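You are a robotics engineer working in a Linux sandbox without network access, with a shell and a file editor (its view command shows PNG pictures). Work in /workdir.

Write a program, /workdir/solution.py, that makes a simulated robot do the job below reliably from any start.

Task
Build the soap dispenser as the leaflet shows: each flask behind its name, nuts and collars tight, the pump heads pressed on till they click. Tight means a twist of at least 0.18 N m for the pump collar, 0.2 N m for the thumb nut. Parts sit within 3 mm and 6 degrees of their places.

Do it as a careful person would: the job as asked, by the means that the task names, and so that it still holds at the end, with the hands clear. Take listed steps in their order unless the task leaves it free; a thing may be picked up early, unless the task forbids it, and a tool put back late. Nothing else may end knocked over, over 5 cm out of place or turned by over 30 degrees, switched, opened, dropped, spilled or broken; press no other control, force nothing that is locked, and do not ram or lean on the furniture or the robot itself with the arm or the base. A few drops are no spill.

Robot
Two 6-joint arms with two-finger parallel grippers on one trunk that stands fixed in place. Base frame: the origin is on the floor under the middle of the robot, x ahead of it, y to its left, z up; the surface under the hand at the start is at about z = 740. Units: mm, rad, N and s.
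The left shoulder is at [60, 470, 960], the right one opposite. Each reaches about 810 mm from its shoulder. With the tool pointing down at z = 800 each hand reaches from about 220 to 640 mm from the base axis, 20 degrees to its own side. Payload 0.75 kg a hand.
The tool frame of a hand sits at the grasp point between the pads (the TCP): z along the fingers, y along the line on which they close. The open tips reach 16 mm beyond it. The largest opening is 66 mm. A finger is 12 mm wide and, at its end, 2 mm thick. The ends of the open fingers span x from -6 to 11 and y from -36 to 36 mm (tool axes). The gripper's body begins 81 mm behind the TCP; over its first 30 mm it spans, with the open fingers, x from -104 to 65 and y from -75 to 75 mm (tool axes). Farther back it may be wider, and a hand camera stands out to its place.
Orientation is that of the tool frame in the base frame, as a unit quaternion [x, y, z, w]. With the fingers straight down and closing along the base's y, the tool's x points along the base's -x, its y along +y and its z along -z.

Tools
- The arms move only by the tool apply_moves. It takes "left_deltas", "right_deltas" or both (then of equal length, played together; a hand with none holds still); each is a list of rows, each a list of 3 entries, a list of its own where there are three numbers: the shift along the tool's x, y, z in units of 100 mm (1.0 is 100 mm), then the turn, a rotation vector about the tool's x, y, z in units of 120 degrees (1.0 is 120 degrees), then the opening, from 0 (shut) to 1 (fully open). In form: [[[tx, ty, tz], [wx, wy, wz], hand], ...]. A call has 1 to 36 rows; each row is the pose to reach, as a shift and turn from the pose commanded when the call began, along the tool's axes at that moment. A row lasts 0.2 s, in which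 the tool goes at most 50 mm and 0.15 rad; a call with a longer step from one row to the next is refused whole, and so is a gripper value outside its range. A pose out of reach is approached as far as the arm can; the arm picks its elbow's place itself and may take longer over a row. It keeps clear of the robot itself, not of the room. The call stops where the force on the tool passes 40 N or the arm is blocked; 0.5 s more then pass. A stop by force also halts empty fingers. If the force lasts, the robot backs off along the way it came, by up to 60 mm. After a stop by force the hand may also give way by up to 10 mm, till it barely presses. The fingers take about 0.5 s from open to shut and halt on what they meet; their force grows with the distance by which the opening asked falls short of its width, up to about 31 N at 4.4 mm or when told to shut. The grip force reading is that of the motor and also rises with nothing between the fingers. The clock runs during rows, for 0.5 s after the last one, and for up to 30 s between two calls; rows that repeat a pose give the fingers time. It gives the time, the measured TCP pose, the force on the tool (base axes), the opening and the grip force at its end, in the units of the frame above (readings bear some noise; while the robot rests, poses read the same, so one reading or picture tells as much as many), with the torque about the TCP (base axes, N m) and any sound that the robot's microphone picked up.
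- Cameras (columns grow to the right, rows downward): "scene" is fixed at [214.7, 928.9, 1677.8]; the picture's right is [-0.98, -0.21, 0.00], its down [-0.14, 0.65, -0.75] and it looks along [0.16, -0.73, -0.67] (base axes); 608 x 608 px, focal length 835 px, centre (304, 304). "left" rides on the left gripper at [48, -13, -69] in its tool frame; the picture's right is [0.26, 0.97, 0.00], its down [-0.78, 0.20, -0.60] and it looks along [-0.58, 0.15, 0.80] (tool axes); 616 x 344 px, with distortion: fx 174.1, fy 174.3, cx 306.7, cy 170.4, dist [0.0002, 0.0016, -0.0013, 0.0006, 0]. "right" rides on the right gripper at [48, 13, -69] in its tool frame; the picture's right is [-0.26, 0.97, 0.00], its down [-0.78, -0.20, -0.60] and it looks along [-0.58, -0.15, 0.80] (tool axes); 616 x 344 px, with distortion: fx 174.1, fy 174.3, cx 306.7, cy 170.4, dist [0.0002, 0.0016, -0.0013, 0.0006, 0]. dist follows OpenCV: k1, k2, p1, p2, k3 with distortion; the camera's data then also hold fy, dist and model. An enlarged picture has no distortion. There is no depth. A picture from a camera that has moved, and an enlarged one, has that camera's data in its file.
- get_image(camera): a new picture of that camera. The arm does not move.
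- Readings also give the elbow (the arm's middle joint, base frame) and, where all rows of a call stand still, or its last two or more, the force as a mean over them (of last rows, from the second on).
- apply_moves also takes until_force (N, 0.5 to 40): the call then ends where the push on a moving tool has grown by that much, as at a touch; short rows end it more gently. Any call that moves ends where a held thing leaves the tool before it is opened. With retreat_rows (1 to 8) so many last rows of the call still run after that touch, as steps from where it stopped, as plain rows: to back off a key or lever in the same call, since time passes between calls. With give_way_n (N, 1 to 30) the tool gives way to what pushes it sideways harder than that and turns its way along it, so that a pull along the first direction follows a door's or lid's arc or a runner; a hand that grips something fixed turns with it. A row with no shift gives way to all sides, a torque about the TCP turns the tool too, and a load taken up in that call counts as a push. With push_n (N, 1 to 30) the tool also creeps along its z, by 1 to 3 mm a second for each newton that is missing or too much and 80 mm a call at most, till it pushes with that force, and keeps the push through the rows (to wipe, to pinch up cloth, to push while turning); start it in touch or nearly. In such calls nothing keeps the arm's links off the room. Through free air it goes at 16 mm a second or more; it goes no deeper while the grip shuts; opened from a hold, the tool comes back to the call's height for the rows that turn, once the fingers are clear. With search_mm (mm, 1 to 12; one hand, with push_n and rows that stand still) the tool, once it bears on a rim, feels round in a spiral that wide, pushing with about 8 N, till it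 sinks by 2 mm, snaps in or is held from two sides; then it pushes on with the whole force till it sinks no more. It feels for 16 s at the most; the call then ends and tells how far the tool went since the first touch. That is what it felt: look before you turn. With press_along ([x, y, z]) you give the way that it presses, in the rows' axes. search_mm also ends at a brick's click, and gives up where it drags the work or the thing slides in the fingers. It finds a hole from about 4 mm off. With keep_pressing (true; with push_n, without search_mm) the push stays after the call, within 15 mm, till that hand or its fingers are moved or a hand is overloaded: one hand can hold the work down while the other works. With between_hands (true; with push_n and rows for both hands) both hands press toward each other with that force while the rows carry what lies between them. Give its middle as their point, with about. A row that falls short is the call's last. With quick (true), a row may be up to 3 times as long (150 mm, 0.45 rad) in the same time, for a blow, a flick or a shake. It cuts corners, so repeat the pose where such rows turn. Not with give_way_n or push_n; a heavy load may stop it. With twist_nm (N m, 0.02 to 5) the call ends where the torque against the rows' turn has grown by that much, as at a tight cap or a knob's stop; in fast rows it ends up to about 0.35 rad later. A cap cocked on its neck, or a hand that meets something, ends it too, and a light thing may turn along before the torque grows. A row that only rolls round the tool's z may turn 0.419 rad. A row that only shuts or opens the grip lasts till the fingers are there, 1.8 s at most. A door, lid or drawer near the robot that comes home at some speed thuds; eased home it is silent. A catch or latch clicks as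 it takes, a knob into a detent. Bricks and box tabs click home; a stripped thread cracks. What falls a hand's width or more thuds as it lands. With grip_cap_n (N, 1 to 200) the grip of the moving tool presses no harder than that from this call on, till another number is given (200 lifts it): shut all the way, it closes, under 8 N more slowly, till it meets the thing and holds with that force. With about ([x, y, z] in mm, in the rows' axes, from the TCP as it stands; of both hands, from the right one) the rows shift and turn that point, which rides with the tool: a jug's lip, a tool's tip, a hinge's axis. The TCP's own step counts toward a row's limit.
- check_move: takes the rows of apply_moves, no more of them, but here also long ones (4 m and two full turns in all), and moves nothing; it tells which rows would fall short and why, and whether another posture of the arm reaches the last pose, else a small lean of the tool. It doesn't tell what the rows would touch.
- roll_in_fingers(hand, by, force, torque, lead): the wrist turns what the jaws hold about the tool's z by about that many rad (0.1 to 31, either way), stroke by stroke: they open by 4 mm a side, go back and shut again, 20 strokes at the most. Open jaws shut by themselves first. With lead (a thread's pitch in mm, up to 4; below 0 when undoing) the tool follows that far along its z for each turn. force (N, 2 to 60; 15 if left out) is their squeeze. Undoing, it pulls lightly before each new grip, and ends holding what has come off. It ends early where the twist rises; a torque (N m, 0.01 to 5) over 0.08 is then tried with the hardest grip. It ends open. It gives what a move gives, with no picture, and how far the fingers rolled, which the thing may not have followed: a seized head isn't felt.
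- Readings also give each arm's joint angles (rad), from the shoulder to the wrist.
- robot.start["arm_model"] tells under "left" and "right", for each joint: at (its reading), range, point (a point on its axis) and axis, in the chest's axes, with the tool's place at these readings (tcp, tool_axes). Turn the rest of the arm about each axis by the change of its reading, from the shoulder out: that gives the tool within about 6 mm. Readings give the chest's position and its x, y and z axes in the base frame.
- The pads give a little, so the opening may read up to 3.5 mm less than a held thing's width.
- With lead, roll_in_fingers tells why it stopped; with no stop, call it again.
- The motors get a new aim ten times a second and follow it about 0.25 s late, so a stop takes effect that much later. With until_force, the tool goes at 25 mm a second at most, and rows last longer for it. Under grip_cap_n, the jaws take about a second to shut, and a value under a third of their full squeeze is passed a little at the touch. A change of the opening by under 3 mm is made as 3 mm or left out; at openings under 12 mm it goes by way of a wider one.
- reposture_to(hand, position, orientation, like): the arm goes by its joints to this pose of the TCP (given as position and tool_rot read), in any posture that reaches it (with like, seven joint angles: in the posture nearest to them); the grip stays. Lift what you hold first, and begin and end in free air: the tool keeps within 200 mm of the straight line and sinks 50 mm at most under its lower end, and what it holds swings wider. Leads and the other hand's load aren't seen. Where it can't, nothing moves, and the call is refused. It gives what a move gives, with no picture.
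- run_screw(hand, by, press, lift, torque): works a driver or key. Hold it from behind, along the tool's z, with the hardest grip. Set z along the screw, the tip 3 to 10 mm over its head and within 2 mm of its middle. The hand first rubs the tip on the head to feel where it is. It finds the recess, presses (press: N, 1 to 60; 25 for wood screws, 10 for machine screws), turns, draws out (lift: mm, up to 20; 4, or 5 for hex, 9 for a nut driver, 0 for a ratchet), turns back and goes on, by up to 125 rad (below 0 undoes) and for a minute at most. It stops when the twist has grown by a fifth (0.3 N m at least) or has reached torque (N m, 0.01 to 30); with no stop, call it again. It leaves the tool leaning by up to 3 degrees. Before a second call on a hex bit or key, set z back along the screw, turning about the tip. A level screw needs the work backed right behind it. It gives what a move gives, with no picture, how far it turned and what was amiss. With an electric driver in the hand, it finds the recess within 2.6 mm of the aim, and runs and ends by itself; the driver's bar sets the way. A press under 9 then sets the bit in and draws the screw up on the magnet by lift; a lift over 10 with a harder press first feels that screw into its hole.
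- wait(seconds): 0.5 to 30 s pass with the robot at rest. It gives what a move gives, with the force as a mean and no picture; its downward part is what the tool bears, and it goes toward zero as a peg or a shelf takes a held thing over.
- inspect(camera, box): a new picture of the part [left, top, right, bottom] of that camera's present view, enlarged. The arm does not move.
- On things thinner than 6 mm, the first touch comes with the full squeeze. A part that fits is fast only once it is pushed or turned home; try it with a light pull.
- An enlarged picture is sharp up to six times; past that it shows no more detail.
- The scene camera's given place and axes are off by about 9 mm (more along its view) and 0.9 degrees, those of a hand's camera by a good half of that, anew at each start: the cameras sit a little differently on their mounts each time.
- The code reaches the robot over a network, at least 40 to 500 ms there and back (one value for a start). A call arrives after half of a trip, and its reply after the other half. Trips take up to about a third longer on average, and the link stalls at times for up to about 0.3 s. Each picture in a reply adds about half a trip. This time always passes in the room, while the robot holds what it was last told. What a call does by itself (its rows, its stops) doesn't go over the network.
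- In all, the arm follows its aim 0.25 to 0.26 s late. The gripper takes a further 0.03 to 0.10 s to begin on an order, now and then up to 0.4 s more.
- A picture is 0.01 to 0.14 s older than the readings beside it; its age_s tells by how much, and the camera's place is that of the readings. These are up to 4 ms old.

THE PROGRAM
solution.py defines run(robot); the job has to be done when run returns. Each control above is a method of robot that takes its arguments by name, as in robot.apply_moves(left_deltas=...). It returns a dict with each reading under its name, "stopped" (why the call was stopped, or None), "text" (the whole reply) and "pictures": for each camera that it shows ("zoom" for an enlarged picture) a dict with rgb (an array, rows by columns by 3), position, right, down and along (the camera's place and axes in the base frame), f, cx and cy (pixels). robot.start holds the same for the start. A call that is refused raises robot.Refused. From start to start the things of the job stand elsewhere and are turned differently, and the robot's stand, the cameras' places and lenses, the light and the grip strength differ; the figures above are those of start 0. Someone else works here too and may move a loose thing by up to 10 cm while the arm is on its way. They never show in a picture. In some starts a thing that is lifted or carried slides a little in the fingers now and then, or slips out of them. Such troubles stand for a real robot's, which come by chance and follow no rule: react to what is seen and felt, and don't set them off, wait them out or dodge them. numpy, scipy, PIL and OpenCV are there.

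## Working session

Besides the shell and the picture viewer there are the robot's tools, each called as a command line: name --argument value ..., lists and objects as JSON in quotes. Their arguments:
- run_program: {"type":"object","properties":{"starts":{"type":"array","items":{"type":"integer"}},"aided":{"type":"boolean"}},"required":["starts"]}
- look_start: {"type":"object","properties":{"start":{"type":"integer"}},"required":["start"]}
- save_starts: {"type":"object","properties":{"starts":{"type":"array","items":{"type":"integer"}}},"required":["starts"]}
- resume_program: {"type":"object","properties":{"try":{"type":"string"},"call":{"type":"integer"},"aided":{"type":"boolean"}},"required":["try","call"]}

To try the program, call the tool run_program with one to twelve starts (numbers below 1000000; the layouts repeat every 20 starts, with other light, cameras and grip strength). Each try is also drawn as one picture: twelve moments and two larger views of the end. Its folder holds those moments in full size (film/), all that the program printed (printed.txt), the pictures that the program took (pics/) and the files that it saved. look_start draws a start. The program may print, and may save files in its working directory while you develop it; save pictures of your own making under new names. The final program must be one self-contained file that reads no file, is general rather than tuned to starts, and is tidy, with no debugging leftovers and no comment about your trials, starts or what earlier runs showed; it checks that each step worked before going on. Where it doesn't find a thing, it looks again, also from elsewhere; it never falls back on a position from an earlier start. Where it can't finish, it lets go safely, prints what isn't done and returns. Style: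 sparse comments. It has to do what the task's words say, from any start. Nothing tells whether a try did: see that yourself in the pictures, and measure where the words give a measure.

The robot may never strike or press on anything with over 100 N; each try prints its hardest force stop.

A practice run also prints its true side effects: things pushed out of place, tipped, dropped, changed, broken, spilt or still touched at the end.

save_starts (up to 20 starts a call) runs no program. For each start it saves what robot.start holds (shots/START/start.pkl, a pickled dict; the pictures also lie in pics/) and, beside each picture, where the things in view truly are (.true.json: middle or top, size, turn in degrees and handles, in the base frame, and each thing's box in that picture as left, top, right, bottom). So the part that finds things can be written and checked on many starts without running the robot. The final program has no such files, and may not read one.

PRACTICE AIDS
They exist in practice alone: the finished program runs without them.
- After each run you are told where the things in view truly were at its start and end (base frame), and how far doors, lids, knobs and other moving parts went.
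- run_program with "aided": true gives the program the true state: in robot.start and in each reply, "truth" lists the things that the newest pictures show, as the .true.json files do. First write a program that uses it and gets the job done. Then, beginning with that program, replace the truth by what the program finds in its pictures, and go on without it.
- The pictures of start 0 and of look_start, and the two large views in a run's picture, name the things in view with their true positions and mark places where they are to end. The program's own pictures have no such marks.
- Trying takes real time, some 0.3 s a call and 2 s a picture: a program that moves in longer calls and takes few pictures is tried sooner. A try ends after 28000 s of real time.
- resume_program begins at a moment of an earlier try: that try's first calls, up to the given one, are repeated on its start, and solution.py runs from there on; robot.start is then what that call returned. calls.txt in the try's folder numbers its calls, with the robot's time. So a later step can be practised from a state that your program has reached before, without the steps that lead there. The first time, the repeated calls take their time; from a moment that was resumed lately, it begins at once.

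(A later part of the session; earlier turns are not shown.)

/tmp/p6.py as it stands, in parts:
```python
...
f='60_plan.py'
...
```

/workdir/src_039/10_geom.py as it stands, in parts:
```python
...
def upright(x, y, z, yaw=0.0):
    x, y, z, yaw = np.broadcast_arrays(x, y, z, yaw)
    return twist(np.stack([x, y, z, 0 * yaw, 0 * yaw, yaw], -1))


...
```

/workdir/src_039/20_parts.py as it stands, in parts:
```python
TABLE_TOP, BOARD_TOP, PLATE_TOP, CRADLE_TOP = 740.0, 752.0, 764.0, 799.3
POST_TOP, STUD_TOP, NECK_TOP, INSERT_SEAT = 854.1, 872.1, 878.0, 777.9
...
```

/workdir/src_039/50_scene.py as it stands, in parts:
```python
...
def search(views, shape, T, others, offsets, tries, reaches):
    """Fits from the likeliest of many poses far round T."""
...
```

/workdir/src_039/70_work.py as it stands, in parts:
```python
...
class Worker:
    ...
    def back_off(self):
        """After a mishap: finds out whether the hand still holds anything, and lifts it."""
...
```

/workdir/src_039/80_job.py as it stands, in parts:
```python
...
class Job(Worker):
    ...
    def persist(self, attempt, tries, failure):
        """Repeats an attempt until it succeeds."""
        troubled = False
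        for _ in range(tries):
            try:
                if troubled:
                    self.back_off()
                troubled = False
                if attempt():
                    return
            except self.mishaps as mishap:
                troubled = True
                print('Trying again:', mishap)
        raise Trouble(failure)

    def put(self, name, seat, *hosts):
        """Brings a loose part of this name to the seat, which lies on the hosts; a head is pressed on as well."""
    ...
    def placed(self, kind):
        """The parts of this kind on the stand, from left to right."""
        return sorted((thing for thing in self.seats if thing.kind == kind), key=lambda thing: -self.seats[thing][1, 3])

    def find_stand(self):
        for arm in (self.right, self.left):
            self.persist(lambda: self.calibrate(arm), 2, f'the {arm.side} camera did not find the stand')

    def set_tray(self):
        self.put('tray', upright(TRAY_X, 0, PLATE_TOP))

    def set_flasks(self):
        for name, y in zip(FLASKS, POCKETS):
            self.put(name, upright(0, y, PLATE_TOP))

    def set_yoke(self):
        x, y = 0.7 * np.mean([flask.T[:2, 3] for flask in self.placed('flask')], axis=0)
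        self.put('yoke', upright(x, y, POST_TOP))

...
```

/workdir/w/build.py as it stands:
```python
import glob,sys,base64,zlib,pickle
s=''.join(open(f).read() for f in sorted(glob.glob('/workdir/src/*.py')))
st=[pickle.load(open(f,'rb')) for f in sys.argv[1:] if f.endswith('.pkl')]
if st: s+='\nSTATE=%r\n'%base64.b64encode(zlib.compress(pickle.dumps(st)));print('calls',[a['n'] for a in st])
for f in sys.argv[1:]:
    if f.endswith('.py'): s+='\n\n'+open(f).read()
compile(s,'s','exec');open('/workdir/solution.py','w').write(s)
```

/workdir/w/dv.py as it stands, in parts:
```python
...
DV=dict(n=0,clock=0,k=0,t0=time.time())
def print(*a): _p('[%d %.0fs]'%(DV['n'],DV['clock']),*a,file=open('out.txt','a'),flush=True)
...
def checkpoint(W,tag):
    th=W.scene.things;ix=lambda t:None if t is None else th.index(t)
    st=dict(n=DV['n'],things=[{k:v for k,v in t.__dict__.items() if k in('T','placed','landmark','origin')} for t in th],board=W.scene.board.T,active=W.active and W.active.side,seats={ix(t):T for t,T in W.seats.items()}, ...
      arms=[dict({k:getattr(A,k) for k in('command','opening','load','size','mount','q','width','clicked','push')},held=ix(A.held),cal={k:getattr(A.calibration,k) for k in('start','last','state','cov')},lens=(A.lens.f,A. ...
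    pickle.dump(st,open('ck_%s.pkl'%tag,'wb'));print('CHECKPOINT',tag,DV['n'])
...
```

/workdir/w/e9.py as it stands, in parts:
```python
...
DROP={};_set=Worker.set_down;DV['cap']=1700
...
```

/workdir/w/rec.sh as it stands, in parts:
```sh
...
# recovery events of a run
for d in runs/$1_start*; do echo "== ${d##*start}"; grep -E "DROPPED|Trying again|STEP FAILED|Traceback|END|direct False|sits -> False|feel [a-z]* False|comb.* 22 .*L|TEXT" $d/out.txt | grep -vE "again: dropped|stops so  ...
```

View /workdir/runs/039_start139/film.png

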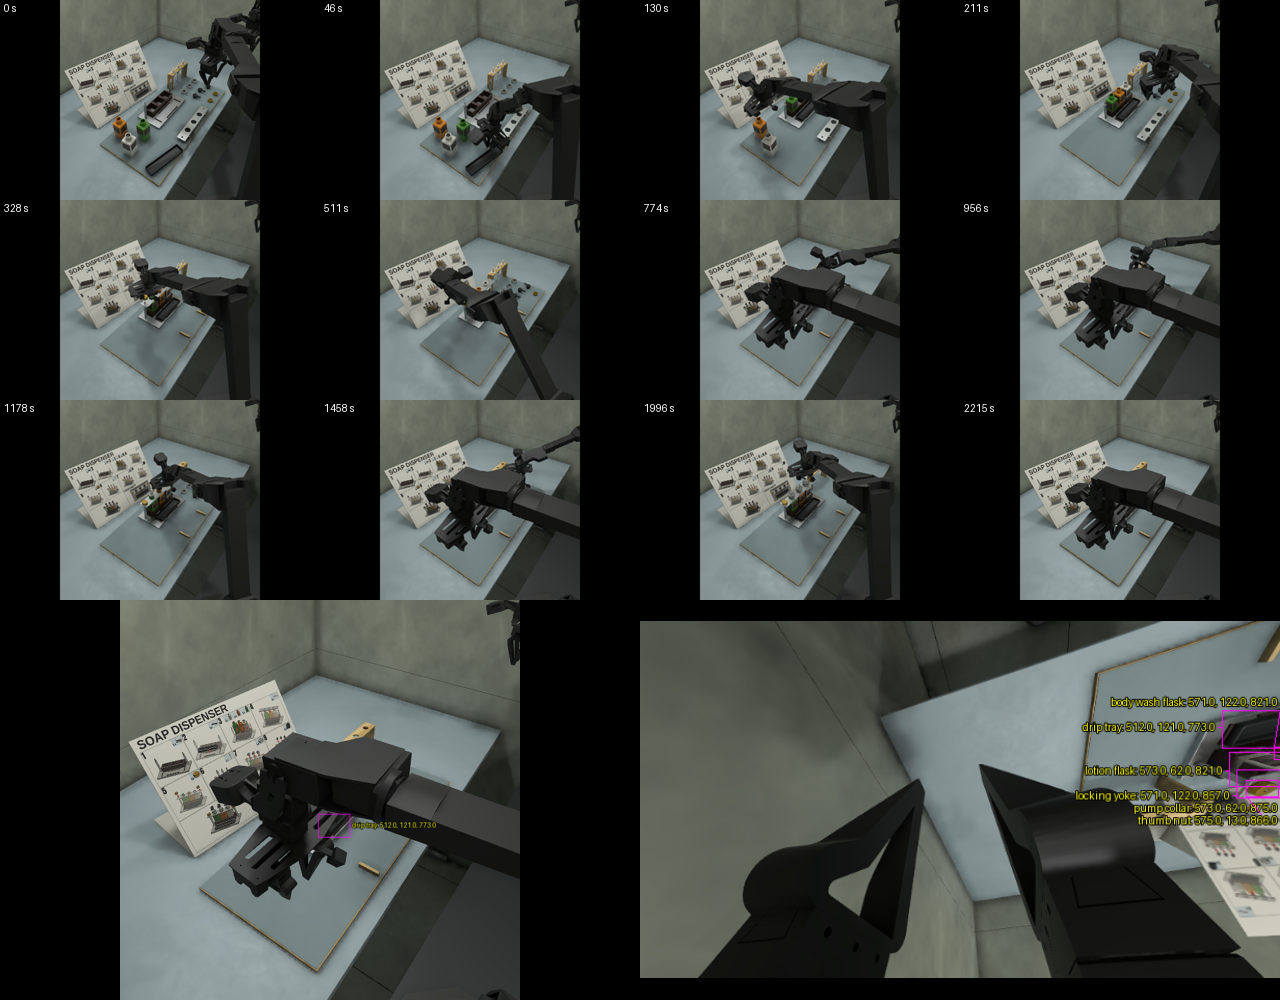

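```bash
cd /workdir && for s in 136 140; do awk '/put yoke/,/CHECKPOINT set_yoke/' runs/039_start$s/out.txt | grep -E 'feel|pose err|sits|sight \w+ \w+ S' | tail -10 | sed 's/^\[\([0-9]*\) [0-9]*s\]/\1/' | cut -c1-420; done
cat > /tmp/y2.py <<'E'
import re,glob,numpy as np
rows=[]
for d in sorted(glob.glob('/workdir/runs/0[23][3589]_start*')):
    try: t=open(d+'/out.txt').read()
    except: continue
    if 'CHECKPOINT set_yoke' not in t or 'DROPPED' in t or d[14:17] not in('025','029','033','038','039'): continue
    t=t[t.index('put yoke'):t.index('CHECKPOINT set_yoke')];l=re.search(r'feel yoke (\w+) (.*) rot (.*)',t)
    if not l: continue
    az=float(re.search(r'pose err.* az (\S+)',t)[1]);P=[(s[0]=='w',*map(float,s.lstrip('w').replace('f','').split())) for s in l[2].split('|')[1:]];P=np.array(P,float)
    k=np.argmax(P[:,3]<24.2);w=P[:,0].argmax() if P[:,0].any() else None
    rows.append((az,*P[k,1:3],P[w-1,3] if w else 0,*P[-1,1:3],l[1]=='True',*map(float,l[3].split())))
R=np.array(rows);np.set_printoptions(precision=2,suppress=True)
for a in(-1,1):
    r=R[np.sign(R[:,0])==a];ok=r[:,6]>0
    if len(r): print(a,len(r),'blocked',np.mean(r[:,3]>0).round(2),'at entry',r[:,1:3].mean(0),r[:,1:3].std(0),'final',r[ok,4:6].mean(0),r[ok,4:6].std(0),'yaw',r[ok,9].mean(),r[ok,9].std())
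for r in R[np.argsort(R[:,1])]: print('%.1f,%.1f:%d'%(r[1],r[2],r[3]),end='  ')
E
python3 /tmp/y2.py
```

```text
241   sight left True S 0.82/146 1.6 -0.3 1.0 | 0.1 -0.2 -0.1 | slid 0.8 -0.7 -0.1
244   sight left True S 0.86/38 -1.3 0.1 -0.2 | 0.0 0.1 -0.2 | slid 0.3 -0.7 -0.3
246   pose err -0.7 -1.4 36.9 -0.3 0.2 0.1 az -90
263   feel yoke False |-1.8 -0.8 31.3 f1|0.2 0.3 30.1 f2|0.4 0.0 28.4 f2|0.2 -0.2 26.6 f2|0.1 0.3 22.7 f1|0.2 0.1 22.3 f2|0.1 -0.8 21.6 f3|0.8 -1.5 21.8 f6|1.3 -1.4 20.8 f7|-0.1 0.0 15.1 f3|0.9 -0.0 14.5 f7|w1.8 0.3 13.1 f8|1.8 0.2 13.1 f10|w2.2 0.4 13.2 f8|2.2 0.4 13.2 f8|w1.7 0.1 13.2 f7|1.7 0.1 13.2 f6 rot -1.3 -0.8 0.7
267   sight left True SL 0.77/141 0.5 0.2 0.5 | 0.0 -0.1 0.5 | slid 0.7 -0.4 0.2
270   sight left True S 0.89/50 -1.2 0.1 -0.1 | 0.0 0.1 -0.3 | slid 0.1 -0.4 0.0
271   pose err 2.3 -0.1 42.1 -0.2 0.3 -0.2 az -90
287   feel yoke True |1.1 1.6 29.4 f1|1.2 1.5 29.1 f1|2.4 0.7 29.6 f2|1.3 1.4 24.1 f0|1.5 0.2 23.3 f6|1.4 -0.3 23.3 f7|1.4 -0.5 23.3 f7|w-1.5 0.9 15.5 f1|-1.0 0.1 15.0 f2|-0.6 -0.2 9.5 f4|-0.7 -0.2 8.6 f8|w1.7 -0.3 8.5 f5|1.7 -0.4 8.6 f6|w-1.3 -0.2 3.5 f3|-1.2 -0.2 3.4 f6|-1.2 -0.3 3.4 f6 rot -0.6 0.5 0.7
292   sight left True SL 0.77/317 0.1 0.4 -0.6 | 0.1 0.2 0.1 | slid -0.3 0.3 0.1
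292 sits -> True yoke -0.2 -0.6 0.0 0.0 0.0 0.3
223   sight left True S 0.83/171 0.4 -0.6 -0.2 | -0.0 -0.0 0.2 | slid 0.4 -0.4 0.1
226   sight left True S 0.90/47 -1.1 0.2 -0.0 | 0.1 0.1 -0.2 | slid 0.2 -0.3 -0.1
226   pose err 2.5 -1.3 42.2 0.2 -0.3 -0.3 az -90
239   feel yoke False |-1.8 2.2 29.9 f1|-1.2 1.4 26.2 f-1|-0.1 0.9 23.6 f-1|0.5 0.4 21.5 f0|1.6 -0.1 21.8 f1|2.3 -0.9 21.8 f2|3.3 -2.6 21.4 f7|w2.6 -1.4 21.2 f5|2.4 -1.3 21.2 f6|w-0.2 -0.6 21.1 f3|-0.2 -0.5 21.1 f3|w-0.4 -1.0 21.1 f3|-0.3 -1.0 21.1 f3 rot 0.7 -0.4 0.2
243   sight left True SL 0.77/132 1.6 0.5 -0.2 | 0.0 -0.0 -0.4 | slid 1.6 -0.2 -0.5
246   sight left False S 0.63/34 0.0 0.0 0.0 | -0.0 0.0 0.0 | slid 1.6 -0.2 -0.5
246   pose err -1.1 0.1 43.8 0.3 -0.5 -0.3 az -90
264   feel yoke True |0.7 -0.2 34.9 f2|0.4 1.1 30.2 f2|0.7 1.3 26.7 f1|1.2 0.6 24.3 f2|1.3 0.8 22.6 f2|1.2 0.8 20.1 f2|1.0 1.3 18.2 f2|1.7 1.1 17.4 f3|2.2 0.4 16.9 f4|2.3 0.2 15.5 f4|2.2 0.2 10.2 f3|2.3 0.4 8.3 f11|2.4 0.2 8.2 f12|w1.9 -0.4 8.1 f9|1.9 -0.3 8.1 f10|w1.5 0.2 1.4 f5|1.6 0.2 1.4 f9|1.6 0.2 1.4 f9 rot 1.1 0.8 1.2
269   sight left True SL 0.82/335 -1.2 -0.5 0.1 | 0.0 0.4 0.3 | slid -0.3 -0.5 -0.1
269 sits -> True yoke -1.2 0.3 0.0 0.0 0.0 -0.6
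-1 44 blocked 0.55 at entry [0.5  0.44] [0.94 0.71] final [ 0.25 -0.55] [0.41 0.46] yaw 0.1475 0.2783769925837981
1 13 blocked 0.62 at entry [0.47 0.12] [0.59 0.86] final [0.09 0.84] [0.49 0.53] yaw -0.14545454545454548 0.218938083250769
-1.2,-0.2:0  -1.0,0.2:0  -0.8,0.1:0  -0.7,0.7:0  -0.6,0.1:16  -0.6,0.0:0  -0.5,-0.5:17  -0.3,1.4:24  -0.2,-0.4:0  -0.1,0.5:0  -0.1,0.1:17  -0.1,-0.6:0  -0.1,0.0:0  -0.1,0.9:21  -0.1,0.5:17  -0.1,-0.3:0  -0.0,0.2:0  0.0,0.7:0  0.0,0.2:0  -0.0,0.5:0  0.1,0.3:14  0.1,0.1:23  0.2,0.4:0  0.2,1.1:22  0.2,1.1:13  0.2,0.9:0  0.3,2.0:0  0.4,1.3:22  0.4,0.3:0  0.4,0.2:14  0.4,-0.2:0  0.4,-0.6:0  0.5,0.5:0  0.5,2.0:23  0.5,0.3:0  0.6,-0.1:22  0.6,-0.5:17  0.7,-1.0:10  0.7,-0.2:0  0.8,-0.1:0  0.8,0.1:7  0.8,1.1:22  0.8,1.8:22  1.0,1.1:8  1.1,1.6:21  1.2,-0.4:22  1.3,0.6:9  1.3,1.2:22  1.4,-0.4:0  1.4,0.2:8  1.5,-0.3:23  1.8,-0.4:9  2.0,0.6:23  2.1,-0.0:22  2.3,-0.9:22  2.9,0.3:22  2.9,2.8:23  
```

```bash
cd /workdir && cat > /tmp/y3.py <<'E'
import re,glob,sys,numpy as np
EN=dict(tray=4.3,flask=35.3,yoke=24,nut=7.1,insert=36,collar=11,head=10.4);rows={k:[] for k in EN}
for d in [d for a in sys.argv[1:] for d in glob.glob('/workdir/runs/%s_start*'%a)]:
    direct=True
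    for line in open(d+'/out.txt'):
        if 'reach_for' in line and 'direct' in line: direct='direct True' in line
        if 'put_back' in line: direct=False
        l=re.search(r'feel (\w+) (\w+) (\|.*) rot',line)
        if not l or not direct: continue
        P=np.array([(s[0]=='w',*map(float,s.lstrip('w').replace('f','').split())) for s in l[3].split('|')[1:]],float)
        k=np.argmax(P[:,3]<EN[l[1]]+0.3) if (P[:,3]<EN[l[1]]+0.3).any() else len(P)-1
        if P[:,0].any(): w=P[:,0].argmax();k=min(k,np.argmax(P[:,3]<P[w-1,3]+0.8))
        rows[l[1]].append((np.hypot(*P[k,1:3]),P[:,0].any(),l[2]!='True',len(P)))
for k,R in rows.items():
    R=np.array(R,float);print('%-7s'%k,len(R),'steps %.1f'%R[:,3].mean(),*['| <%.1f n%d w%.2f F%d'%(b,m.sum(),R[m,1].mean(),R[m,2].sum()) for a,b in((0,.7),(.7,1.2),(1.2,2),(2,9)) for m in[(R[:,0]>=a)&(R[:,0]<b)] if m.any()])
E
python3 /tmp/y3.py 029 033 038 039; sed -n 1,200p w/mock.py | head -70
```

```text
tray    51 steps 14.9 | <0.7 n7 w0.00 F0 | <1.2 n8 w0.00 F0 | <2.0 n17 w0.06 F0 | <9.0 n19 w0.00 F0
flask   146 steps 16.6 | <0.7 n51 w0.00 F0 | <1.2 n46 w0.07 F1 | <2.0 n40 w0.03 F0 | <9.0 n9 w0.33 F1
yoke    57 steps 15.3 | <0.7 n18 w0.39 F2 | <1.2 n17 w0.53 F4 | <2.0 n16 w0.88 F3 | <9.0 n6 w1.00 F1
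nut     94 steps 10.1 | <0.7 n41 w0.15 F0 | <1.2 n34 w0.18 F0 | <2.0 n14 w0.29 F0 | <9.0 n5 w0.20 F0
insert  141 steps 22.0 | <0.7 n44 w0.00 F0 | <1.2 n52 w0.02 F0 | <2.0 n32 w0.00 F0 | <9.0 n13 w0.00 F0
collar  140 steps 11.8 | <0.7 n74 w0.05 F0 | <1.2 n41 w0.07 F0 | <2.0 n17 w0.18 F0 | <9.0 n8 w0.50 F0
head    138 steps 11.7 | <0.7 n56 w0.00 F0 | <1.2 n53 w0.00 F0 | <2.0 n24 w0.04 F0 | <9.0 n5 w0.60 F0
# offline smoke test of solution.py: perfect kinematic arm, vision stubbed. usage: mock.py layout
import sys,pickle,os,json,time
import numpy as np
lay=int(sys.argv[1]);os.makedirs('/tmp/mock',exist_ok=True);os.chdir('/tmp/mock');os.system('rm -f /tmp/mock/*')
L={};exec(open('/workdir/w/lib.py').read(),L)
exec(compile(open('/workdir/solution.py').read(),'solution.py','exec'))
st=pickle.load(open(f'/workdir/shots/{lay}/start.pkl','rb'));B=L['board0'](L['truth0'](lay));PARTS=L['named0'](lay)
class Mock:
    class Refused(Exception): pass
    def __init__(s):
        s.start=st;s.r=dict(st);s.t=0;s.tw=0;s.floor=None;s.want=20
        s.cmd={k:pose(st[k+'_position'],Rotation.from_quat(st[k+'_tool_rot']).as_matrix()) for k in('left','right')}
    def inspect(s,camera,box): s.t+=.15;return {'pictures':{'zoom':st['pictures'][camera]},'text':''}
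    def apply_moves(s,**k):
        sd='left' if 'left_deltas' in k else 'right';rows=k[sd+'_deltas'];json.dumps(k);assert 1<=len(rows)<=36
        P=[np.eye(4)]+[twist(np.r_[np.array(r[0])*100,np.array(r[1])*rad(120)]) for r in rows]
        for a,b in zip(P,P[1:]):
            d=untwist(inv(a)@b);assert norm(d[:3])<=50 and norm(d[3:])<=.15,d
        assert all(0<=r[2]<=1 for r in rows)
        T=s.cmd[sd]=s.cmd[sd]@P[-1];s.t+=.2*len(rows)+.7;r=s.r=dict(s.r);r['stopped']=None;r['text']='';r['clock']=s.t
        if s.floor: T=raised(T,max(0,s.floor(T)))
        if 'twist_nm' in k:
            s.tw+=1
            if s.tw%8 in(6,7,0): r['stopped']='twist';r['text']='torque grew'
        if 'push' in os.environ.get('M','')+'push' and getattr(s,'pushing',0): r['text']='heard: snap'
        r[sd+'_position']=list(T[:3,3]);r[sd+'_tool_rot']=list(Rotation.from_matrix(T[:3,:3]).as_quat());r[sd+'_grip_width']=max(66*rows[-1][2],s.want-1.5)
        return r
M=Mock()
def cal(self,arm):
    arm.calibration=Calibration(arm.chain,B);self.view_from(arm,(-40,0,770),25,20,370);return True
Worker.calibrate=cal
Scene.sight=lambda *a:True
Scene.match=lambda self,arm,views,thing,T,*a,**k:Fit(T,1.0,200,np.eye(6)*1e-4)
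def sv(self,arm,spot,az,tilt,wanted):
    self.view_from(arm,spot,az,tilt,310)
    for t in self.scene.things:
        if t.T is None and t.kind in wanted and not any(a.held is t for a in self.arms):
            for i,(n,k,T) in enumerate(PARTS):
                if k==t.kind and (k!='flask' or n==t.name): t.T=T;PARTS.pop(i);break
Worker.survey=sv
_tk=Worker.reach_for
def tk(self,m): M.want=GRASPS[m.thing.kind].width;M.pushing=0;return _tk(self,m)
Worker.reach_for=tk
_sk=Arm.lower
def sk(arm,point,goal,least,*a,**k):
    M.k=getattr(M,'k',0)+1;blk=8*(least<0 and os.environ.get('BLOCK')==arm.held.kind and M.k%16<9)
    M.floor=lambda T:goal[2]+blk-apply(T@HAND_IN_TOOL,point)[2]
    try: return _sk(arm,point,goal,least,*a,**k)
    finally: M.floor=None;M.cmd[arm.side]=arm.chain.forward(arm.q);arm.command=arm.q.copy()
Arm.lower=sk
_st=Arm.strain
def stn(self,*a): M.pushing=1;return _st(self,*a)*0
Arm.strain=stn
t0=time.time();run(M);sys.stdout.write('sim %.0f s, cpu %.0f s\n'%(M.t,time.time()-t0))
if os.path.exists('out.txt'): os.system('grep -A25 Traceback out.txt; tail -%s out.txt | cut -c1-200'%(sys.argv[2] if len(sys.argv)>2 else 2))
```

```bash
cd /workdir && cat w/e9.py; echo ------; cat w/xb.py; ls w/x*.py; for d in runs/0{18,21,23,24,25,29,33,38,39}_start*; do awk -v d=${d##*/} '/reach_for .* cost/{k=$4} /take -> /{t=$2;done=1} /reach_for ->/{t0=$2;done=0} /TEXT stopped.*held thing left/{gsub(/[^0-9]/,"",t0);x=$2;gsub(/[^0-9]/,"",x);print d,k,"row",$7,"after",x-t0,"s",done?"carry":"lift"}' $d/out.txt; done
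```

```text
# deliberate drops inside the normal job, to practise recovery
RNG=np.random.default_rng(int(time.time()*1e6)%2**31)
DROP={};_set=Worker.set_down;DV['cap']=1700
def set_down(self,move,hosts=()):
    A,th=move.arm,move.thing
    if not DROP.get(th.name) or DROP[th.name]=='late' and not move.direct: return _set(self,move,hosts)
    mode=DROP.pop(th.name);keep=Arm.play;w=min(A.grasps.opening+6,66)
    if mode=='late':
        self.travel(A,pose((-RNG.uniform(15,110),RNG.uniform(-30,30),A.grasps.clear+14))@move.target@inv(A.load));A.grip(w+4)
        if not DV.get('second'): DV['second']=1;DROP[th.name]='late'
    elif mode=='flip':
        H=A.hand;p=apply(H,Grasps.TIPS);self.travel(A,aim((p[0],p[1],880),0,rad(RNG.uniform(-55,-20)),Grasps.TIPS));A.grip(w)
    else:
        def play(self,path,openings=None,**k):
            n=min(int(RNG.integers(3,8)),len(path)-1);return keep(self,path[:n+1],[0]*(n-1)+[w]*2)
        Arm.play=play
        try: self.travel(A,raised(move.target,A.grasps.clear+14)@inv(A.load))
        finally: Arm.play=keep
    print('DROPPED TEXT',th.name,v3((A.hand@A.load)[:3,3]));raise Trouble('dropped')
Worker.set_down=set_down
def expA(W):
    DROP.update({FLASKS[RNG.integers(3)]:1,'yoke':1});W.find_stand();W.set_tray();W.set_flasks();W.set_yoke()
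    DROP['insert']=1;f=W.placed('flask')[0];W.put('insert',upright(*f.T[:2,3],INSERT_SEAT),f)
def expB(W):
    W.find_stand()
    for k,y in(('collar',130),('head',90),('collar',50),('head',0)):
        DROP[k]='flip'
        try: W.put(k,upright(-120,y,BOARD_TOP))
        except Trouble as t: print('STEP FAILED',k,t);W.back_off()
def expC(W):
    DROP.update({f:1 for f in FLASKS});W.find_stand();W.set_tray();W.set_flasks()
def expD(W):
    DROP.update({'yoke':'late'});W.find_stand();W.set_tray();W.set_flasks();W.set_yoke()
def main(W):
    try: globals()['exp'+EXP[RNG.integers(len(EXP))]](W);W.clear_hands()
    except Trouble as t: print('STEP FAILED',t);W.give_up()
------
EXP='D';DV['cap']=950
w/xa.py
w/xb.py
018_start41 nut row 15 after 221 s lift
018_start47 tray row 4 after 3 s carry
021_start57 insert row 4 after 2 s carry
021_start57 insert row 3 after 2 s carry
021_start59 nut row 5 after 3 s carry
023_start68 nut row 15 after 231 s lift
024_start77 shampoo row 6 after 6 s carry
024_start79 insert row 4 after 3 s lift
024_start82 tray row 6 after 4 s carry
025_start96 yoke row 5 after 4 s carry
029_start103 nut row 3 after 3 s lift
029_start105 shampoo row 5 after 4 s lift
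029_start105 nut row 4 after 4 s carry
029_start97 yoke row 1 after 47 s carry
038_start124 nut row 4 after 4 s carry
038_start132 shampoo row 5 after 3 s lift
039_start134 collar row 5 after 4 s carry
039_start143 nut row 1 after 4 s carry
```

```bash
cd /workdir && cat > w/xc.py <<'E'
EXP='E';DV['cap']=1700
def expE(W):
    DROP['tray']=1;W.find_stand();W.set_tray();W.set_flasks();W.set_yoke();checkpoint(W,'set_flasks')
    jobs=[('insert',upright(*f.T[:2,3],INSERT_SEAT),f) for f in W.placed('flask')]
    jobs=[(k,upright(x,y,BOARD_TOP)) for k,x,y in(('collar',-120,100),('collar',-120,-20),('head',-170,40))]+jobs
    for j in jobs:
        DROP[j[0]]=1
        try: W.put(*j)
        except Trouble as t: print('STEP FAILED',j[0],t);W.back_off()
E
sed -i 's/RNG.integers(3,8)/RNG.integers(1,6)/' w/e9.py; python3 w/build.py w/dv.py w/e9.py w/xc.py
```

```text
(no output)
```

run_program --starts '[61,63,65,67,69,72,74,76]'

```text
start 61: the program ran to its end; ended at 1709 s after 1096 calls; force stops 0; side effects: none; picture: runs/040_start61/film.png
truly, at the start (base frame, mm): shampoo flask middle [497.0, 306.0, 809.0], turned -96.0 degrees; pump insert middle [584.0, -85.0, 821.0], turned -91.0 degrees; body wash flask middle [588.0, 355.0, 809.0], turned -90.0 degrees; pump insert middle [583.0, -140.0, 821.0], turned -91.0 degrees; lotion flask middle [499.0, 396.0, 809.0], turned -84.0 degrees; pump insert middle [582.0, -195.0, 821.0], turned -91.0 degrees; locking yoke middle [348.0, 109.0, 766.0], turned -91.0 degrees; drip tray middle [365.0, 331.0, 761.0], turned 44.0 degrees; pump collar middle [499.0, -74.0, 760.0], turned -91.0 degrees; pump head middle [419.0, -72.0, 763.0], turned -91.0 degrees; pump collar middle [498.0, -137.0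, 760.0], turned -91.0 degrees; pump head middle [417.0, -135.0, 763.0], turned -91.0 degrees; pump collar middle [497.0, -200.0, 760.0], turned -91.0 degrees; pump head middle [416.0, -198.0, 763.0], turned -91.0 degrees; thumb nut middle [324.0, -86.0, 758.0], turned -178.0 degrees; thumb nut middle [342.0, -160.0, 758.0], turned -91.0 degrees
truly, at the end (base frame, mm): shampoo flask middle [555.0, 164.0, 821.0], turned -1.0 degrees; pump insert middle [556.0, 164.0, 843.0], turned -31.0 degrees; body wash flask middle [554.0, 105.0, 821.0], turned -91.0 degrees; pump insert middle [648.0, -43.0, 753.0], turned -34.0 degrees; lotion flask middle [552.0, 45.0, 821.0], turned 89.0 degrees; pump insert middle [582.0, -193.0, 847.0], turned -92.0 degrees; locking yoke middle [553.0, 104.0, 857.0], turned 89.0 degrees; drip tray middle [493.0, 107.0, 773.0], turned -91.0 degrees; pump collar middle [438.0, 210.0, 760.0], turned -36.0 degrees; pump head middle [374.0, 149.0, 763.0], turned -90.0 degrees; pump collar middle [498.0, -137.0, 760.0], turned -91.0 degrees; pump head middle [417.0, -135.0, 763.0], turned -91.0 degrees; pump collar middle [436.0, 88.0, 760.0], turned 6.0 degrees; pump head middle [416.0, -198.0, 763.0], turned -91.0 degrees; thumb nut middle [324.0, -86.0, 758.0], turned -178.0 degrees; thumb nut middle [342.0, -161.0, 758.0], turned -91.0 degrees

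start 63: the program ran to its end; ended at 1717 s after 1224 calls; force stops 0; side effects: none; picture: runs/040_start63/film.png
truly, at the start (base frame, mm): shampoo flask middle [492.0, 290.0, 809.0], turned -54.0 degrees; pump insert middle [571.0, -89.0, 821.0], turned -89.0 degrees; body wash flask middle [562.0, 351.0, 809.0], turned -88.0 degrees; pump insert middle [572.0, -144.0, 821.0], turned -89.0 degrees; lotion flask middle [465.0, 371.0, 809.0], turned 136.0 degrees; pump insert middle [572.0, -199.0, 821.0], turned -89.0 degrees; locking yoke middle [329.0, 98.0, 766.0], turned -89.0 degrees; drip tray middle [328.0, 323.0, 761.0], turned -53.0 degrees; pump collar middle [490.0, -68.0, 760.0], turned 23.0 degrees; pump head middle [419.0, -80.0, 763.0], turned -62.0 degrees; pump collar middle [487.0, -143.0, 760.0], turned -89.0 degrees; pump head middle [429.0, -142.0, 763.0], turned -157.0 degrees; pump collar middle [487.0, -206.0, 760.0], turned -89.0 degrees; pump head middle [427.0, -218.0, 763.0], turned -26.0 degrees; thumb nut middle [339.0, -93.0, 758.0], turned 34.0 degrees; thumb nut middle [351.0, -167.0, 758.0], turned -175.0 degrees
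truly, at the end (base frame, mm): shampoo flask middle [530.0, 161.0, 821.0], turned -179.0 degrees; pump insert middle [530.0, 161.0, 843.0], turned -58.0 degrees; body wash flask middle [532.0, 101.0, 821.0], turned -88.0 degrees; pump insert middle [630.0, -92.0, 748.0], turned -3.0 degrees; lotion flask middle [532.0, 42.0, 821.0], turned 1.0 degrees; pump insert middle [531.0, 101.0, 843.0], turned -20.0 degrees; locking yoke middle [532.0, 101.0, 857.0], turned 91.0 degrees; drip tray middle [473.0, 101.0, 773.0], turned -89.0 degrees; pump collar middle [409.0, 199.0, 760.0], turned 79.0 degrees; pump head middle [419.0, -80.0, 763.0], turned -62.0 degrees; pump collar middle [412.0, 77.0, 760.0], turned -34.0 degrees; pump head middle [350.0, 137.0, 763.0], turned -88.0 degrees; pump collar middle [487.0, -206.0, 760.0], turned -89.0 degrees; pump head middle [427.0, -218.0, 763.0], turned -26.0 degrees; thumb nut middle [339.0, -93.0, 758.0], turned 34.0 degrees; thumb nut middle [351.0, -167.0, 758.0], turned -175.0 degrees

start 65: the program ran to its end; ended at 1702 s after 1221 calls; force stops 0; side effects: none; picture: runs/040_start65/film.png
truly, at the start (base frame, mm): shampoo flask middle [526.0, 183.0, 809.0], turned -100.0 degrees; pump insert middle [590.0, -213.0, 821.0], turned -95.0 degrees; body wash flask middle [620.0, 226.0, 809.0], turned -94.0 degrees; pump insert middle [586.0, -268.0, 821.0], turned -95.0 degrees; lotion flask middle [549.0, 283.0, 809.0], turned -118.0 degrees; pump insert middle [581.0, -323.0, 821.0], turned -95.0 degrees; locking yoke middle [366.0, -5.0, 766.0], turned -95.0 degrees; drip tray middle [425.0, 231.0, 761.0], turned -95.0 degrees; pump collar middle [506.0, -196.0, 760.0], turned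 -95.0 degrees; pump head middle [425.0, -190.0, 763.0], turned -95.0 degrees; pump collar middle [501.0, -259.0, 760.0], turned -95.0 degrees; pump head middle [421.0, -253.0, 763.0], turned -95.0 degrees; pump collar middle [496.0, -322.0, 760.0], turned -95.0 degrees; pump head middle [416.0, -316.0, 763.0], turned -95.0 degrees; thumb nut middle [369.0, -194.0, 758.0], turned 92.0 degrees; thumb nut middle [356.0, -271.0, 758.0], turned -99.0 degrees
truly, at the end (base frame, mm): shampoo flask middle [575.0, 40.0, 821.0], turned 176.0 degrees; pump insert middle [575.0, 40.0, 843.0], turned -14.0 degrees; body wash flask middle [570.0, -20.0, 821.0], turned -94.0 degrees; pump insert middle [644.0, -212.0, 751.0], turned -3.0 degrees; lotion flask middle [565.0, -81.0, 821.0], turned 176.0 degrees; pump insert middle [579.0, -322.0, 846.0], turned -99.0 degrees; locking yoke middle [569.0, -20.0, 857.0], turned -95.0 degrees; drip tray middle [510.0, -17.0, 773.0], turned 85.0 degrees; pump collar middle [506.0, -196.0, 760.0], turned -95.0 degrees; pump head middle [396.0, 32.0, 763.0], turned -93.0 degrees; pump collar middle [452.0, -32.0, 760.0], turned -25.0 degrees; pump head middle [420.0, -253.0, 763.0], turned -95.0 degrees; pump collar middle [460.0, 88.0, 760.0], turned -3.0 degrees; pump head middle [415.0, -316.0, 763.0], turned -95.0 degrees; thumb nut middle [369.0, -194.0, 758.0], turned 92.0 degrees; thumb nut middle [356.0, -271.0, 758.0], turned -99.0 degrees

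start 67: the program ran to its end; ended at 1704 s after 1278 calls; force stops 0; side effects: none; picture: runs/040_start67/film.png
truly, at the start (base frame, mm): shampoo flask middle [484.0, 226.0, 809.0], turned 19.0 degrees; pump insert middle [607.0, -146.0, 821.0], turned -88.0 degrees; body wash flask middle [591.0, 294.0, 809.0], turned -87.0 degrees; pump insert middle [609.0, -201.0, 821.0], turned -88.0 degrees; lotion flask middle [500.0, 331.0, 809.0], turned -81.0 degrees; pump insert middle [610.0, -256.0, 821.0], turned -88.0 degrees; locking yoke middle [362.0, 38.0, 766.0], turned -88.0 degrees; drip tray middle [340.0, 270.0, 761.0], turned -112.0 degrees; pump collar middle [522.0, -138.0, 760.0], turned -88.0 degrees; pump head middle [427.0, -144.0, 763.0], turned -161.0 degrees; pump collar middle [524.0, -201.0, 760.0], turned -88.0 degrees; pump head middle [443.0, -203.0, 763.0], turned -88.0 degrees; pump collar middle [512.0, -273.0, 760.0], turned 142.0 degrees; pump head middle [445.0, -266.0, 763.0], turned -88.0 degrees; thumb nut middle [353.0, -172.0, 758.0], turned -81.0 degrees; thumb nut middle [370.0, -232.0, 758.0], turned -88.0 degrees
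truly, at the end (base frame, mm): shampoo flask middle [566.0, 102.0, 821.0], turned -89.0 degrees; pump insert middle [565.0, 103.0, 843.0], turned -13.0 degrees; body wash flask middle [568.0, 44.0, 821.0], turned -178.0 degrees; pump insert middle [606.0, -196.0, 850.0], turned -87.0 degrees; lotion flask middle [569.0, -17.0, 821.0], turned -179.0 degrees; pump insert middle [568.0, 44.0, 843.0], turned -8.0 degrees; locking yoke middle [568.0, 43.0, 857.0], turned -88.0 degrees; drip tray middle [508.0, 42.0, 773.0], turned 92.0 degrees; pump collar middle [447.0, 140.0, 760.0], turned -3.0 degrees; pump head middle [389.0, 78.0, 763.0], turned -88.0 degrees; pump collar middle [449.0, 19.0, 760.0], turned -24.0 degrees; pump head middle [443.0, -203.0, 763.0], turned -88.0 degrees; pump collar middle [512.0, -272.0, 760.0], turned 142.0 degrees; pump head middle [445.0, -266.0, 763.0], turned -88.0 degrees; thumb nut middle [353.0, -172.0, 758.0], turned -81.0 degrees; thumb nut middle [370.0, -232.0, 758.0], turned -88.0 degrees

start 69: the program ran to its end; ended at 1710 s after 1392 calls; force stops 0; side effects: none; picture: runs/040_start69/film.png
truly, at the start (base frame, mm): shampoo flask middle [522.0, 260.0, 809.0], turned -98.0 degrees; pump insert middle [595.0, -135.0, 821.0], turned -93.0 degrees; body wash flask middle [615.0, 305.0, 809.0], turned -92.0 degrees; pump insert middle [591.0, -189.0, 821.0], turned -93.0 degrees; lotion flask middle [527.0, 350.0, 809.0], turned -86.0 degrees; pump insert middle [588.0, -244.0, 821.0], turned -93.0 degrees; locking yoke middle [366.0, 69.0, 766.0], turned -93.0 degrees; drip tray middle [373.0, 291.0, 761.0], turned 64.0 degrees; pump collar middle [510.0, -120.0, 760.0], turned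 -93.0 degrees; pump head middle [430.0, -115.0, 763.0], turned -93.0 degrees; pump collar middle [507.0, -183.0, 760.0], turned -93.0 degrees; pump head middle [425.0, -172.0, 763.0], turned 63.0 degrees; pump collar middle [518.0, -243.0, 760.0], turned 80.0 degrees; pump head middle [423.0, -241.0, 763.0], turned -93.0 degrees; thumb nut middle [350.0, -112.0, 758.0], turned -62.0 degrees; thumb nut middle [350.0, -201.0, 758.0], turned -93.0 degrees
truly, at the end (base frame, mm): shampoo flask middle [575.0, 116.0, 821.0], turned -3.0 degrees; pump insert middle [684.0, -61.0, 748.0], turned 147.0 degrees; body wash flask middle [570.0, 56.0, 821.0], turned -93.0 degrees; pump insert middle [574.0, 116.0, 843.0], turned -30.0 degrees; lotion flask middle [568.0, -3.0, 821.0], turned -3.0 degrees; pump insert middle [644.0, -181.0, 754.0], turned -64.0 degrees; locking yoke middle [571.0, 57.0, 857.0], turned -93.0 degrees; drip tray middle [511.0, 61.0, 773.0], turned -93.0 degrees; pump collar middle [450.0, 45.0, 760.0], turned 81.0 degrees; pump head middle [430.0, -115.0, 763.0], turned -93.0 degrees; pump collar middle [456.0, 166.0, 760.0], turned 18.0 degrees; pump head middle [393.0, 107.0, 763.0], turned -93.0 degrees; pump collar middle [518.0, -243.0, 760.0], turned 80.0 degrees; pump head middle [423.0, -241.0, 763.0], turned -93.0 degrees; thumb nut middle [350.0, -113.0, 758.0], turned -62.0 degrees; thumb nut middle [350.0, -201.0, 758.0], turned -93.0 degrees

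start 72: the program ran to its end; ended at 1710 s after 1097 calls; force stops 0; side effects: none; picture: runs/040_start72/film.png
truly, at the start (base frame, mm): shampoo flask middle [450.0, 159.0, 809.0], turned -99.0 degrees; pump insert middle [517.0, -236.0, 821.0], turned -94.0 degrees; body wash flask middle [544.0, 203.0, 809.0], turned -93.0 degrees; pump insert middle [513.0, -291.0, 821.0], turned -94.0 degrees; lotion flask middle [474.0, 262.0, 809.0], turned 102.0 degrees; pump insert middle [509.0, -346.0, 821.0], turned -94.0 degrees; locking yoke middle [291.0, -30.0, 766.0], turned -94.0 degrees; drip tray middle [348.0, 207.0, 761.0], turned -94.0 degrees; pump collar middle [433.0, -220.0, 760.0], turned -94.0 degrees; pump head middle [352.0, -215.0, 763.0], turned -94.0 degrees; pump collar middle [428.0, -283.0, 760.0], turned -94.0 degrees; pump head middle [348.0, -277.0, 763.0], turned -94.0 degrees; pump collar middle [424.0, -346.0, 760.0], turned -94.0 degrees; pump head middle [343.0, -340.0, 763.0], turned -94.0 degrees; thumb nut middle [277.0, -229.0, 758.0], turned -94.0 degrees; thumb nut middle [272.0, -299.0, 758.0], turned -94.0 degrees
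truly, at the end (base frame, mm): shampoo flask middle [501.0, 15.0, 821.0], turned -4.0 degrees; pump insert middle [604.0, -119.0, 748.0], turned -16.0 degrees; body wash flask middle [496.0, -45.0, 821.0], turned -94.0 degrees; pump insert middle [501.0, 15.0, 843.0], turned 27.0 degrees; lotion flask middle [491.0, -104.0, 821.0], turned -6.0 degrees; pump insert middle [583.0, -322.0, 753.0], turned -95.0 degrees; locking yoke middle [495.0, -45.0, 857.0], turned -94.0 degrees; drip tray middle [436.0, -39.0, 773.0], turned -94.0 degrees; pump collar middle [375.0, -57.0, 760.0], turned -61.0 degrees; pump head middle [352.0, -214.0, 763.0], turned -94.0 degrees; pump collar middle [386.0, 65.0, 760.0], turned -27.0 degrees; pump head middle [319.0, 6.0, 763.0], turned -93.0 degrees; pump collar middle [424.0, -346.0, 760.0], turned -94.0 degrees; pump head middle [343.0, -313.0, 761.0], turned -173.0 degrees; thumb nut middle [277.0, -229.0, 758.0], turned -94.0 degrees; thumb nut middle [272.0, -299.0, 758.0], turned -94.0 degrees

start 74: the program ran to its end; ended at 1721 s after 1317 calls; force stops 0; side effects: none; picture: runs/040_start74/film.png
truly, at the start (base frame, mm): shampoo flask middle [435.0, 222.0, 809.0], turned -88.0 degrees; pump insert middle [574.0, -154.0, 821.0], turned -83.0 degrees; body wash flask middle [505.0, 271.0, 809.0], turned -39.0 degrees; pump insert middle [580.0, -209.0, 821.0], turned -83.0 degrees; lotion flask middle [425.0, 312.0, 809.0], turned -76.0 degrees; pump insert middle [586.0, -264.0, 821.0], turned -83.0 degrees; locking yoke middle [314.0, 7.0, 766.0], turned -83.0 degrees; drip tray middle [326.0, 250.0, 761.0], turned -83.0 degrees; pump collar middle [488.0, -154.0, 760.0], turned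 -83.0 degrees; pump head middle [408.0, -163.0, 763.0], turned -83.0 degrees; pump collar middle [495.0, -217.0, 760.0], turned -83.0 degrees; pump head middle [433.0, -208.0, 763.0], turned 78.0 degrees; pump collar middle [502.0, -279.0, 760.0], turned -83.0 degrees; pump head middle [422.0, -289.0, 763.0], turned -83.0 degrees; thumb nut middle [336.0, -192.0, 758.0], turned -83.0 degrees; thumb nut middle [344.0, -261.0, 758.0], turned -83.0 degrees
truly, at the end (base frame, mm): shampoo flask middle [511.0, 90.0, 821.0], turned 96.0 degrees; body wash flask middle [517.0, 31.0, 821.0], turned -173.0 degrees; lotion flask middle [525.0, -30.0, 821.0], turned 96.0 degrees; pump insert middle [511.0, 90.0, 843.0], turned -140.0 degrees; locking yoke middle [518.0, 30.0, 857.0], turned -84.0 degrees; drip tray middle [458.0, 24.0, 773.0], turned -83.0 degrees; pump collar middle [400.0, -4.0, 760.0], turned -110.0 degrees; pump head middle [408.0, -163.0, 763.0], turned -83.0 degrees; pump collar middle [495.0, -217.0, 760.0], turned -83.0 degrees; pump head middle [433.0, -208.0, 763.0], turned 78.0 degrees; pump collar middle [387.0, 116.0, 760.0], turned -103.0 degrees; pump head middle [334.0, 50.0, 763.0], turned -85.0 degrees; thumb nut middle [336.0, -192.0, 758.0], turned -83.0 degrees; thumb nut middle [344.0, -261.0, 758.0], turned -83.0 degrees

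start 76: the program ran to its end; ended at 740 s after 748 calls; force stops 7, the hardest at 42 N; side effects: dispenser head is still touched; picture: runs/040_start76/film.png
truly, at the start (base frame, mm): shampoo flask middle [444.0, 199.0, 809.0], turned 55.0 degrees; pump insert middle [528.0, -177.0, 821.0], turned -89.0 degrees; body wash flask middle [514.0, 263.0, 809.0], turned -88.0 degrees; pump insert middle [529.0, -232.0, 821.0], turned -89.0 degrees; lotion flask middle [423.0, 301.0, 809.0], turned -82.0 degrees; pump insert middle [530.0, -287.0, 821.0], turned -89.0 degrees; locking yoke middle [284.0, 8.0, 766.0], turned -89.0 degrees; drip tray middle [319.0, 249.0, 761.0], turned -89.0 degrees; pump collar middle [442.0, -169.0, 760.0], turned -89.0 degrees; pump head middle [362.0, -170.0, 763.0], turned -89.0 degrees; pump collar middle [441.0, -248.0, 760.0], turned -177.0 degrees; pump head middle [363.0, -233.0, 763.0], turned -89.0 degrees; pump collar middle [445.0, -295.0, 760.0], turned -89.0 degrees; pump head middle [364.0, -296.0, 763.0], turned -89.0 degrees; thumb nut middle [288.0, -192.0, 758.0], turned -89.0 degrees; thumb nut middle [289.0, -262.0, 758.0], turned -89.0 degrees
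truly, at the end (base frame, mm): shampoo flask middle [489.0, 72.0, 821.0], turned -88.0 degrees; body wash flask middle [490.0, 11.0, 821.0], turned -89.0 degrees; lotion flask middle [491.0, -48.0, 821.0], turned 91.0 degrees; pump insert middle [530.0, -287.0, 821.0], turned -89.0 degrees; locking yoke middle [490.0, 11.0, 857.0], turned -89.0 degrees; drip tray middle [430.0, 10.0, 773.0], turned 91.0 degrees; pump collar middle [370.0, 109.0, 760.0], turned -175.0 degrees; pump head middle [317.0, 126.0, 868.0], turned 137.0 degrees; pump collar middle [371.0, -11.0, 760.0], turned -139.0 degrees; pump head middle [363.0, -234.0, 763.0], turned -89.0 degrees; pump collar middle [445.0, -295.0, 760.0], turned -89.0 degrees; pump head middle [364.0, -297.0, 763.0], turned -89.0 degrees; thumb nut middle [288.0, -192.0, 758.0], turned -89.0 degrees; thumb nut middle [289.0, -262.0, 758.0], turned -89.0 degrees; dispenser board middle [409.0, 10.0, 798.0], turned -89.0 degrees; dispenser stand middle [464.0, 11.0, 812.0], turned -89.0 degrees
```

```bash
cd /workdir; for s in 61 63 65 67 69 72 74; do echo "== $s"; grep -E 'DROPPED|Trying again|STEP FAILED|put insert|comb insert.* 22 (0\.[89]|1\.0)|reach_for insert.*False' runs/040_start$s/out.txt | awk '/put insert/{f=1} f||/STEP|again: [^d]/' | grep -vE 'again: dropped|put insert' | sed -e 's/^\[[0-9]* /[/; s/ TEXT//; s/\.[0-9] / /g; s/comb.* 22 /comb /; s/ | .*//; s/Trying again: //; s/direct False//; s/insert //' | uniq -f1 | head -12 | tr '\n' ';' | cut -c1-620; echo; done; echo == 76;  grep -B7 -m1 'passed its limit' runs/040_start76/out.txt | grep -v sight | cut -c1-200;  grep -E 'reach_for head|comb head.* 22 |DROPPED TEXT head' runs/040_start76/out.txt | cut -c1-150
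```

```text
== 61
[54s] the tray is not where it was;[804s] the fingers missed the head;[815s] the head is not where it was;[1057s] reach_for right cost 4  tilt 52 az 90 at 34 -300 755.6;[1079s] DROPPED 30 -251 919.3;[1282s] reach_for right cost 4  tilt 52 az -10 at 34 -190 755.6;[1430s] DROPPED 20 -192 925.1;

== 63
[768s] the head is not where it was;[927s] reach_for right cost 3  tilt 44 az 9 at 35 -192 755.6;[946s] DROPPED 29 -179 900.4;[975s] comb 0.91/161 35 -191 834 L1;[1009s] comb 0.95/173 35 -191 835 L0;[1042s] comb 0.84/78 37 -189 827 L3;[1100s] comb 0.96/158 34 -191 836 L1;[1192s] reach_for right cost 3  tilt 44 az 9 at 35 -191 755.6;[1324s] DROPPED 26 -173 918.2;

== 65
[776s] DROPPED 32 -299 923.0;[1067s] DROPPED 15 -183 914.3;[1414s] comb 0.84/171 89 -171 752 L82;[1414s] no hand can take the insert;

== 67
[600s] reach_for right cost 4  tilt 44 az -0 at 35 -190 755.6;[617s] DROPPED 17 -142 911.0;[645s] comb 0.94/163 35 -190 834 L1;[676s] comb 0.94/170 34 -190 834 L0;[706s] comb 0.95/167 35 -190 834 L1;[766s] comb 0.98/159 34 -190 835 L0;[800s] comb 0.98/155 34 -191 834 L0;[859s] reach_for right cost 4  tilt 44 az 0 at 35 -190 755.6;[982s] DROPPED 33 -229 926.5;[1177s] the fingers did not get down beside the insert;[1453s] no was found;

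== 69
[670s] reach_for right cost 4  tilt 44 az 10 at 35 -189 755.6;[686s] DROPPED 12 -106 901.4;[888s] reach_for right cost 4  tilt 44 az -30 at 35 -245 755.6;[995s] DROPPED 16 -222 908.7;[1334s] no was found;

== 72
[788s] DROPPED 30 -229 920.2;[1082s] DROPPED 15 -54 908.0;[1514s] no was found;

== 74
[590s] DROPPED 33 -292 921.7;[647s] comb 0.94/169 34 -300 835 L1;[706s] comb 0.94/92 38 -297 831 L1;[877s] DROPPED 20 -137 911.3;[902s] comb 0.89/236 117 -202 751 L86;[902s] no hand can take the insert;[1131s] the is not where it was;[1203s] comb 0.98/233 117 -202 751 L87;[1203s] no hand can take the insert;[1231s] comb 0.96/243 115 -203 751 L86;[1231s] no hand can take the insert;[1583s] no was found;

== 76
[709 697s]   match head 0.81/203 0.0 -0.0 -0.0 -0.0 -0.0 0.0 @ -189.2 127.4 796.4
[712 698s]   match head 0.80/200 -0.0 0.0 0.0 0.0 -0.0 -0.0 @ -190.1 128.1 788.2
[712 698s]   pose err 2.4 0.3 36.1 0.9 -0.2 -0.1 az -38
[713 700s]    TEXT stops so far: 1, the hardest at 40 N
[713 700s]    TEXT stopped in row 1 (left hand): the force on the tool passed its limit at 40 N (the readings are from after the stop); the commanded pose is now the mea
[460 464s] reach_for head right cost 0.6 direct True tilt 20 az 1 at -121.1 -180.1 752.0
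[473 475s] DROPPED TEXT head -126.0 -60.5 812.9
[522 514s] comb head right -103.3 -158.8 758.9 22 0.87/252 -105.5 -157.3 764.5 L76 | 0.86/252 -104.8 -156.9 763.3 L77 | 0.83/237 -105.4 -157.3 764.3 L
[522 514s] reach_for head right cost 9.9 direct False tilt 7 az -2 at -118.1 -156.1 761.4
[555 555s] reach_for head left cost 7.7 direct False tilt 53 az -90 at -187.0 -142.8 765.2
[672 658s] reach_for head left cost 7.8 direct False tilt 53 az -88 at -181.9 -149.4 765.5
```

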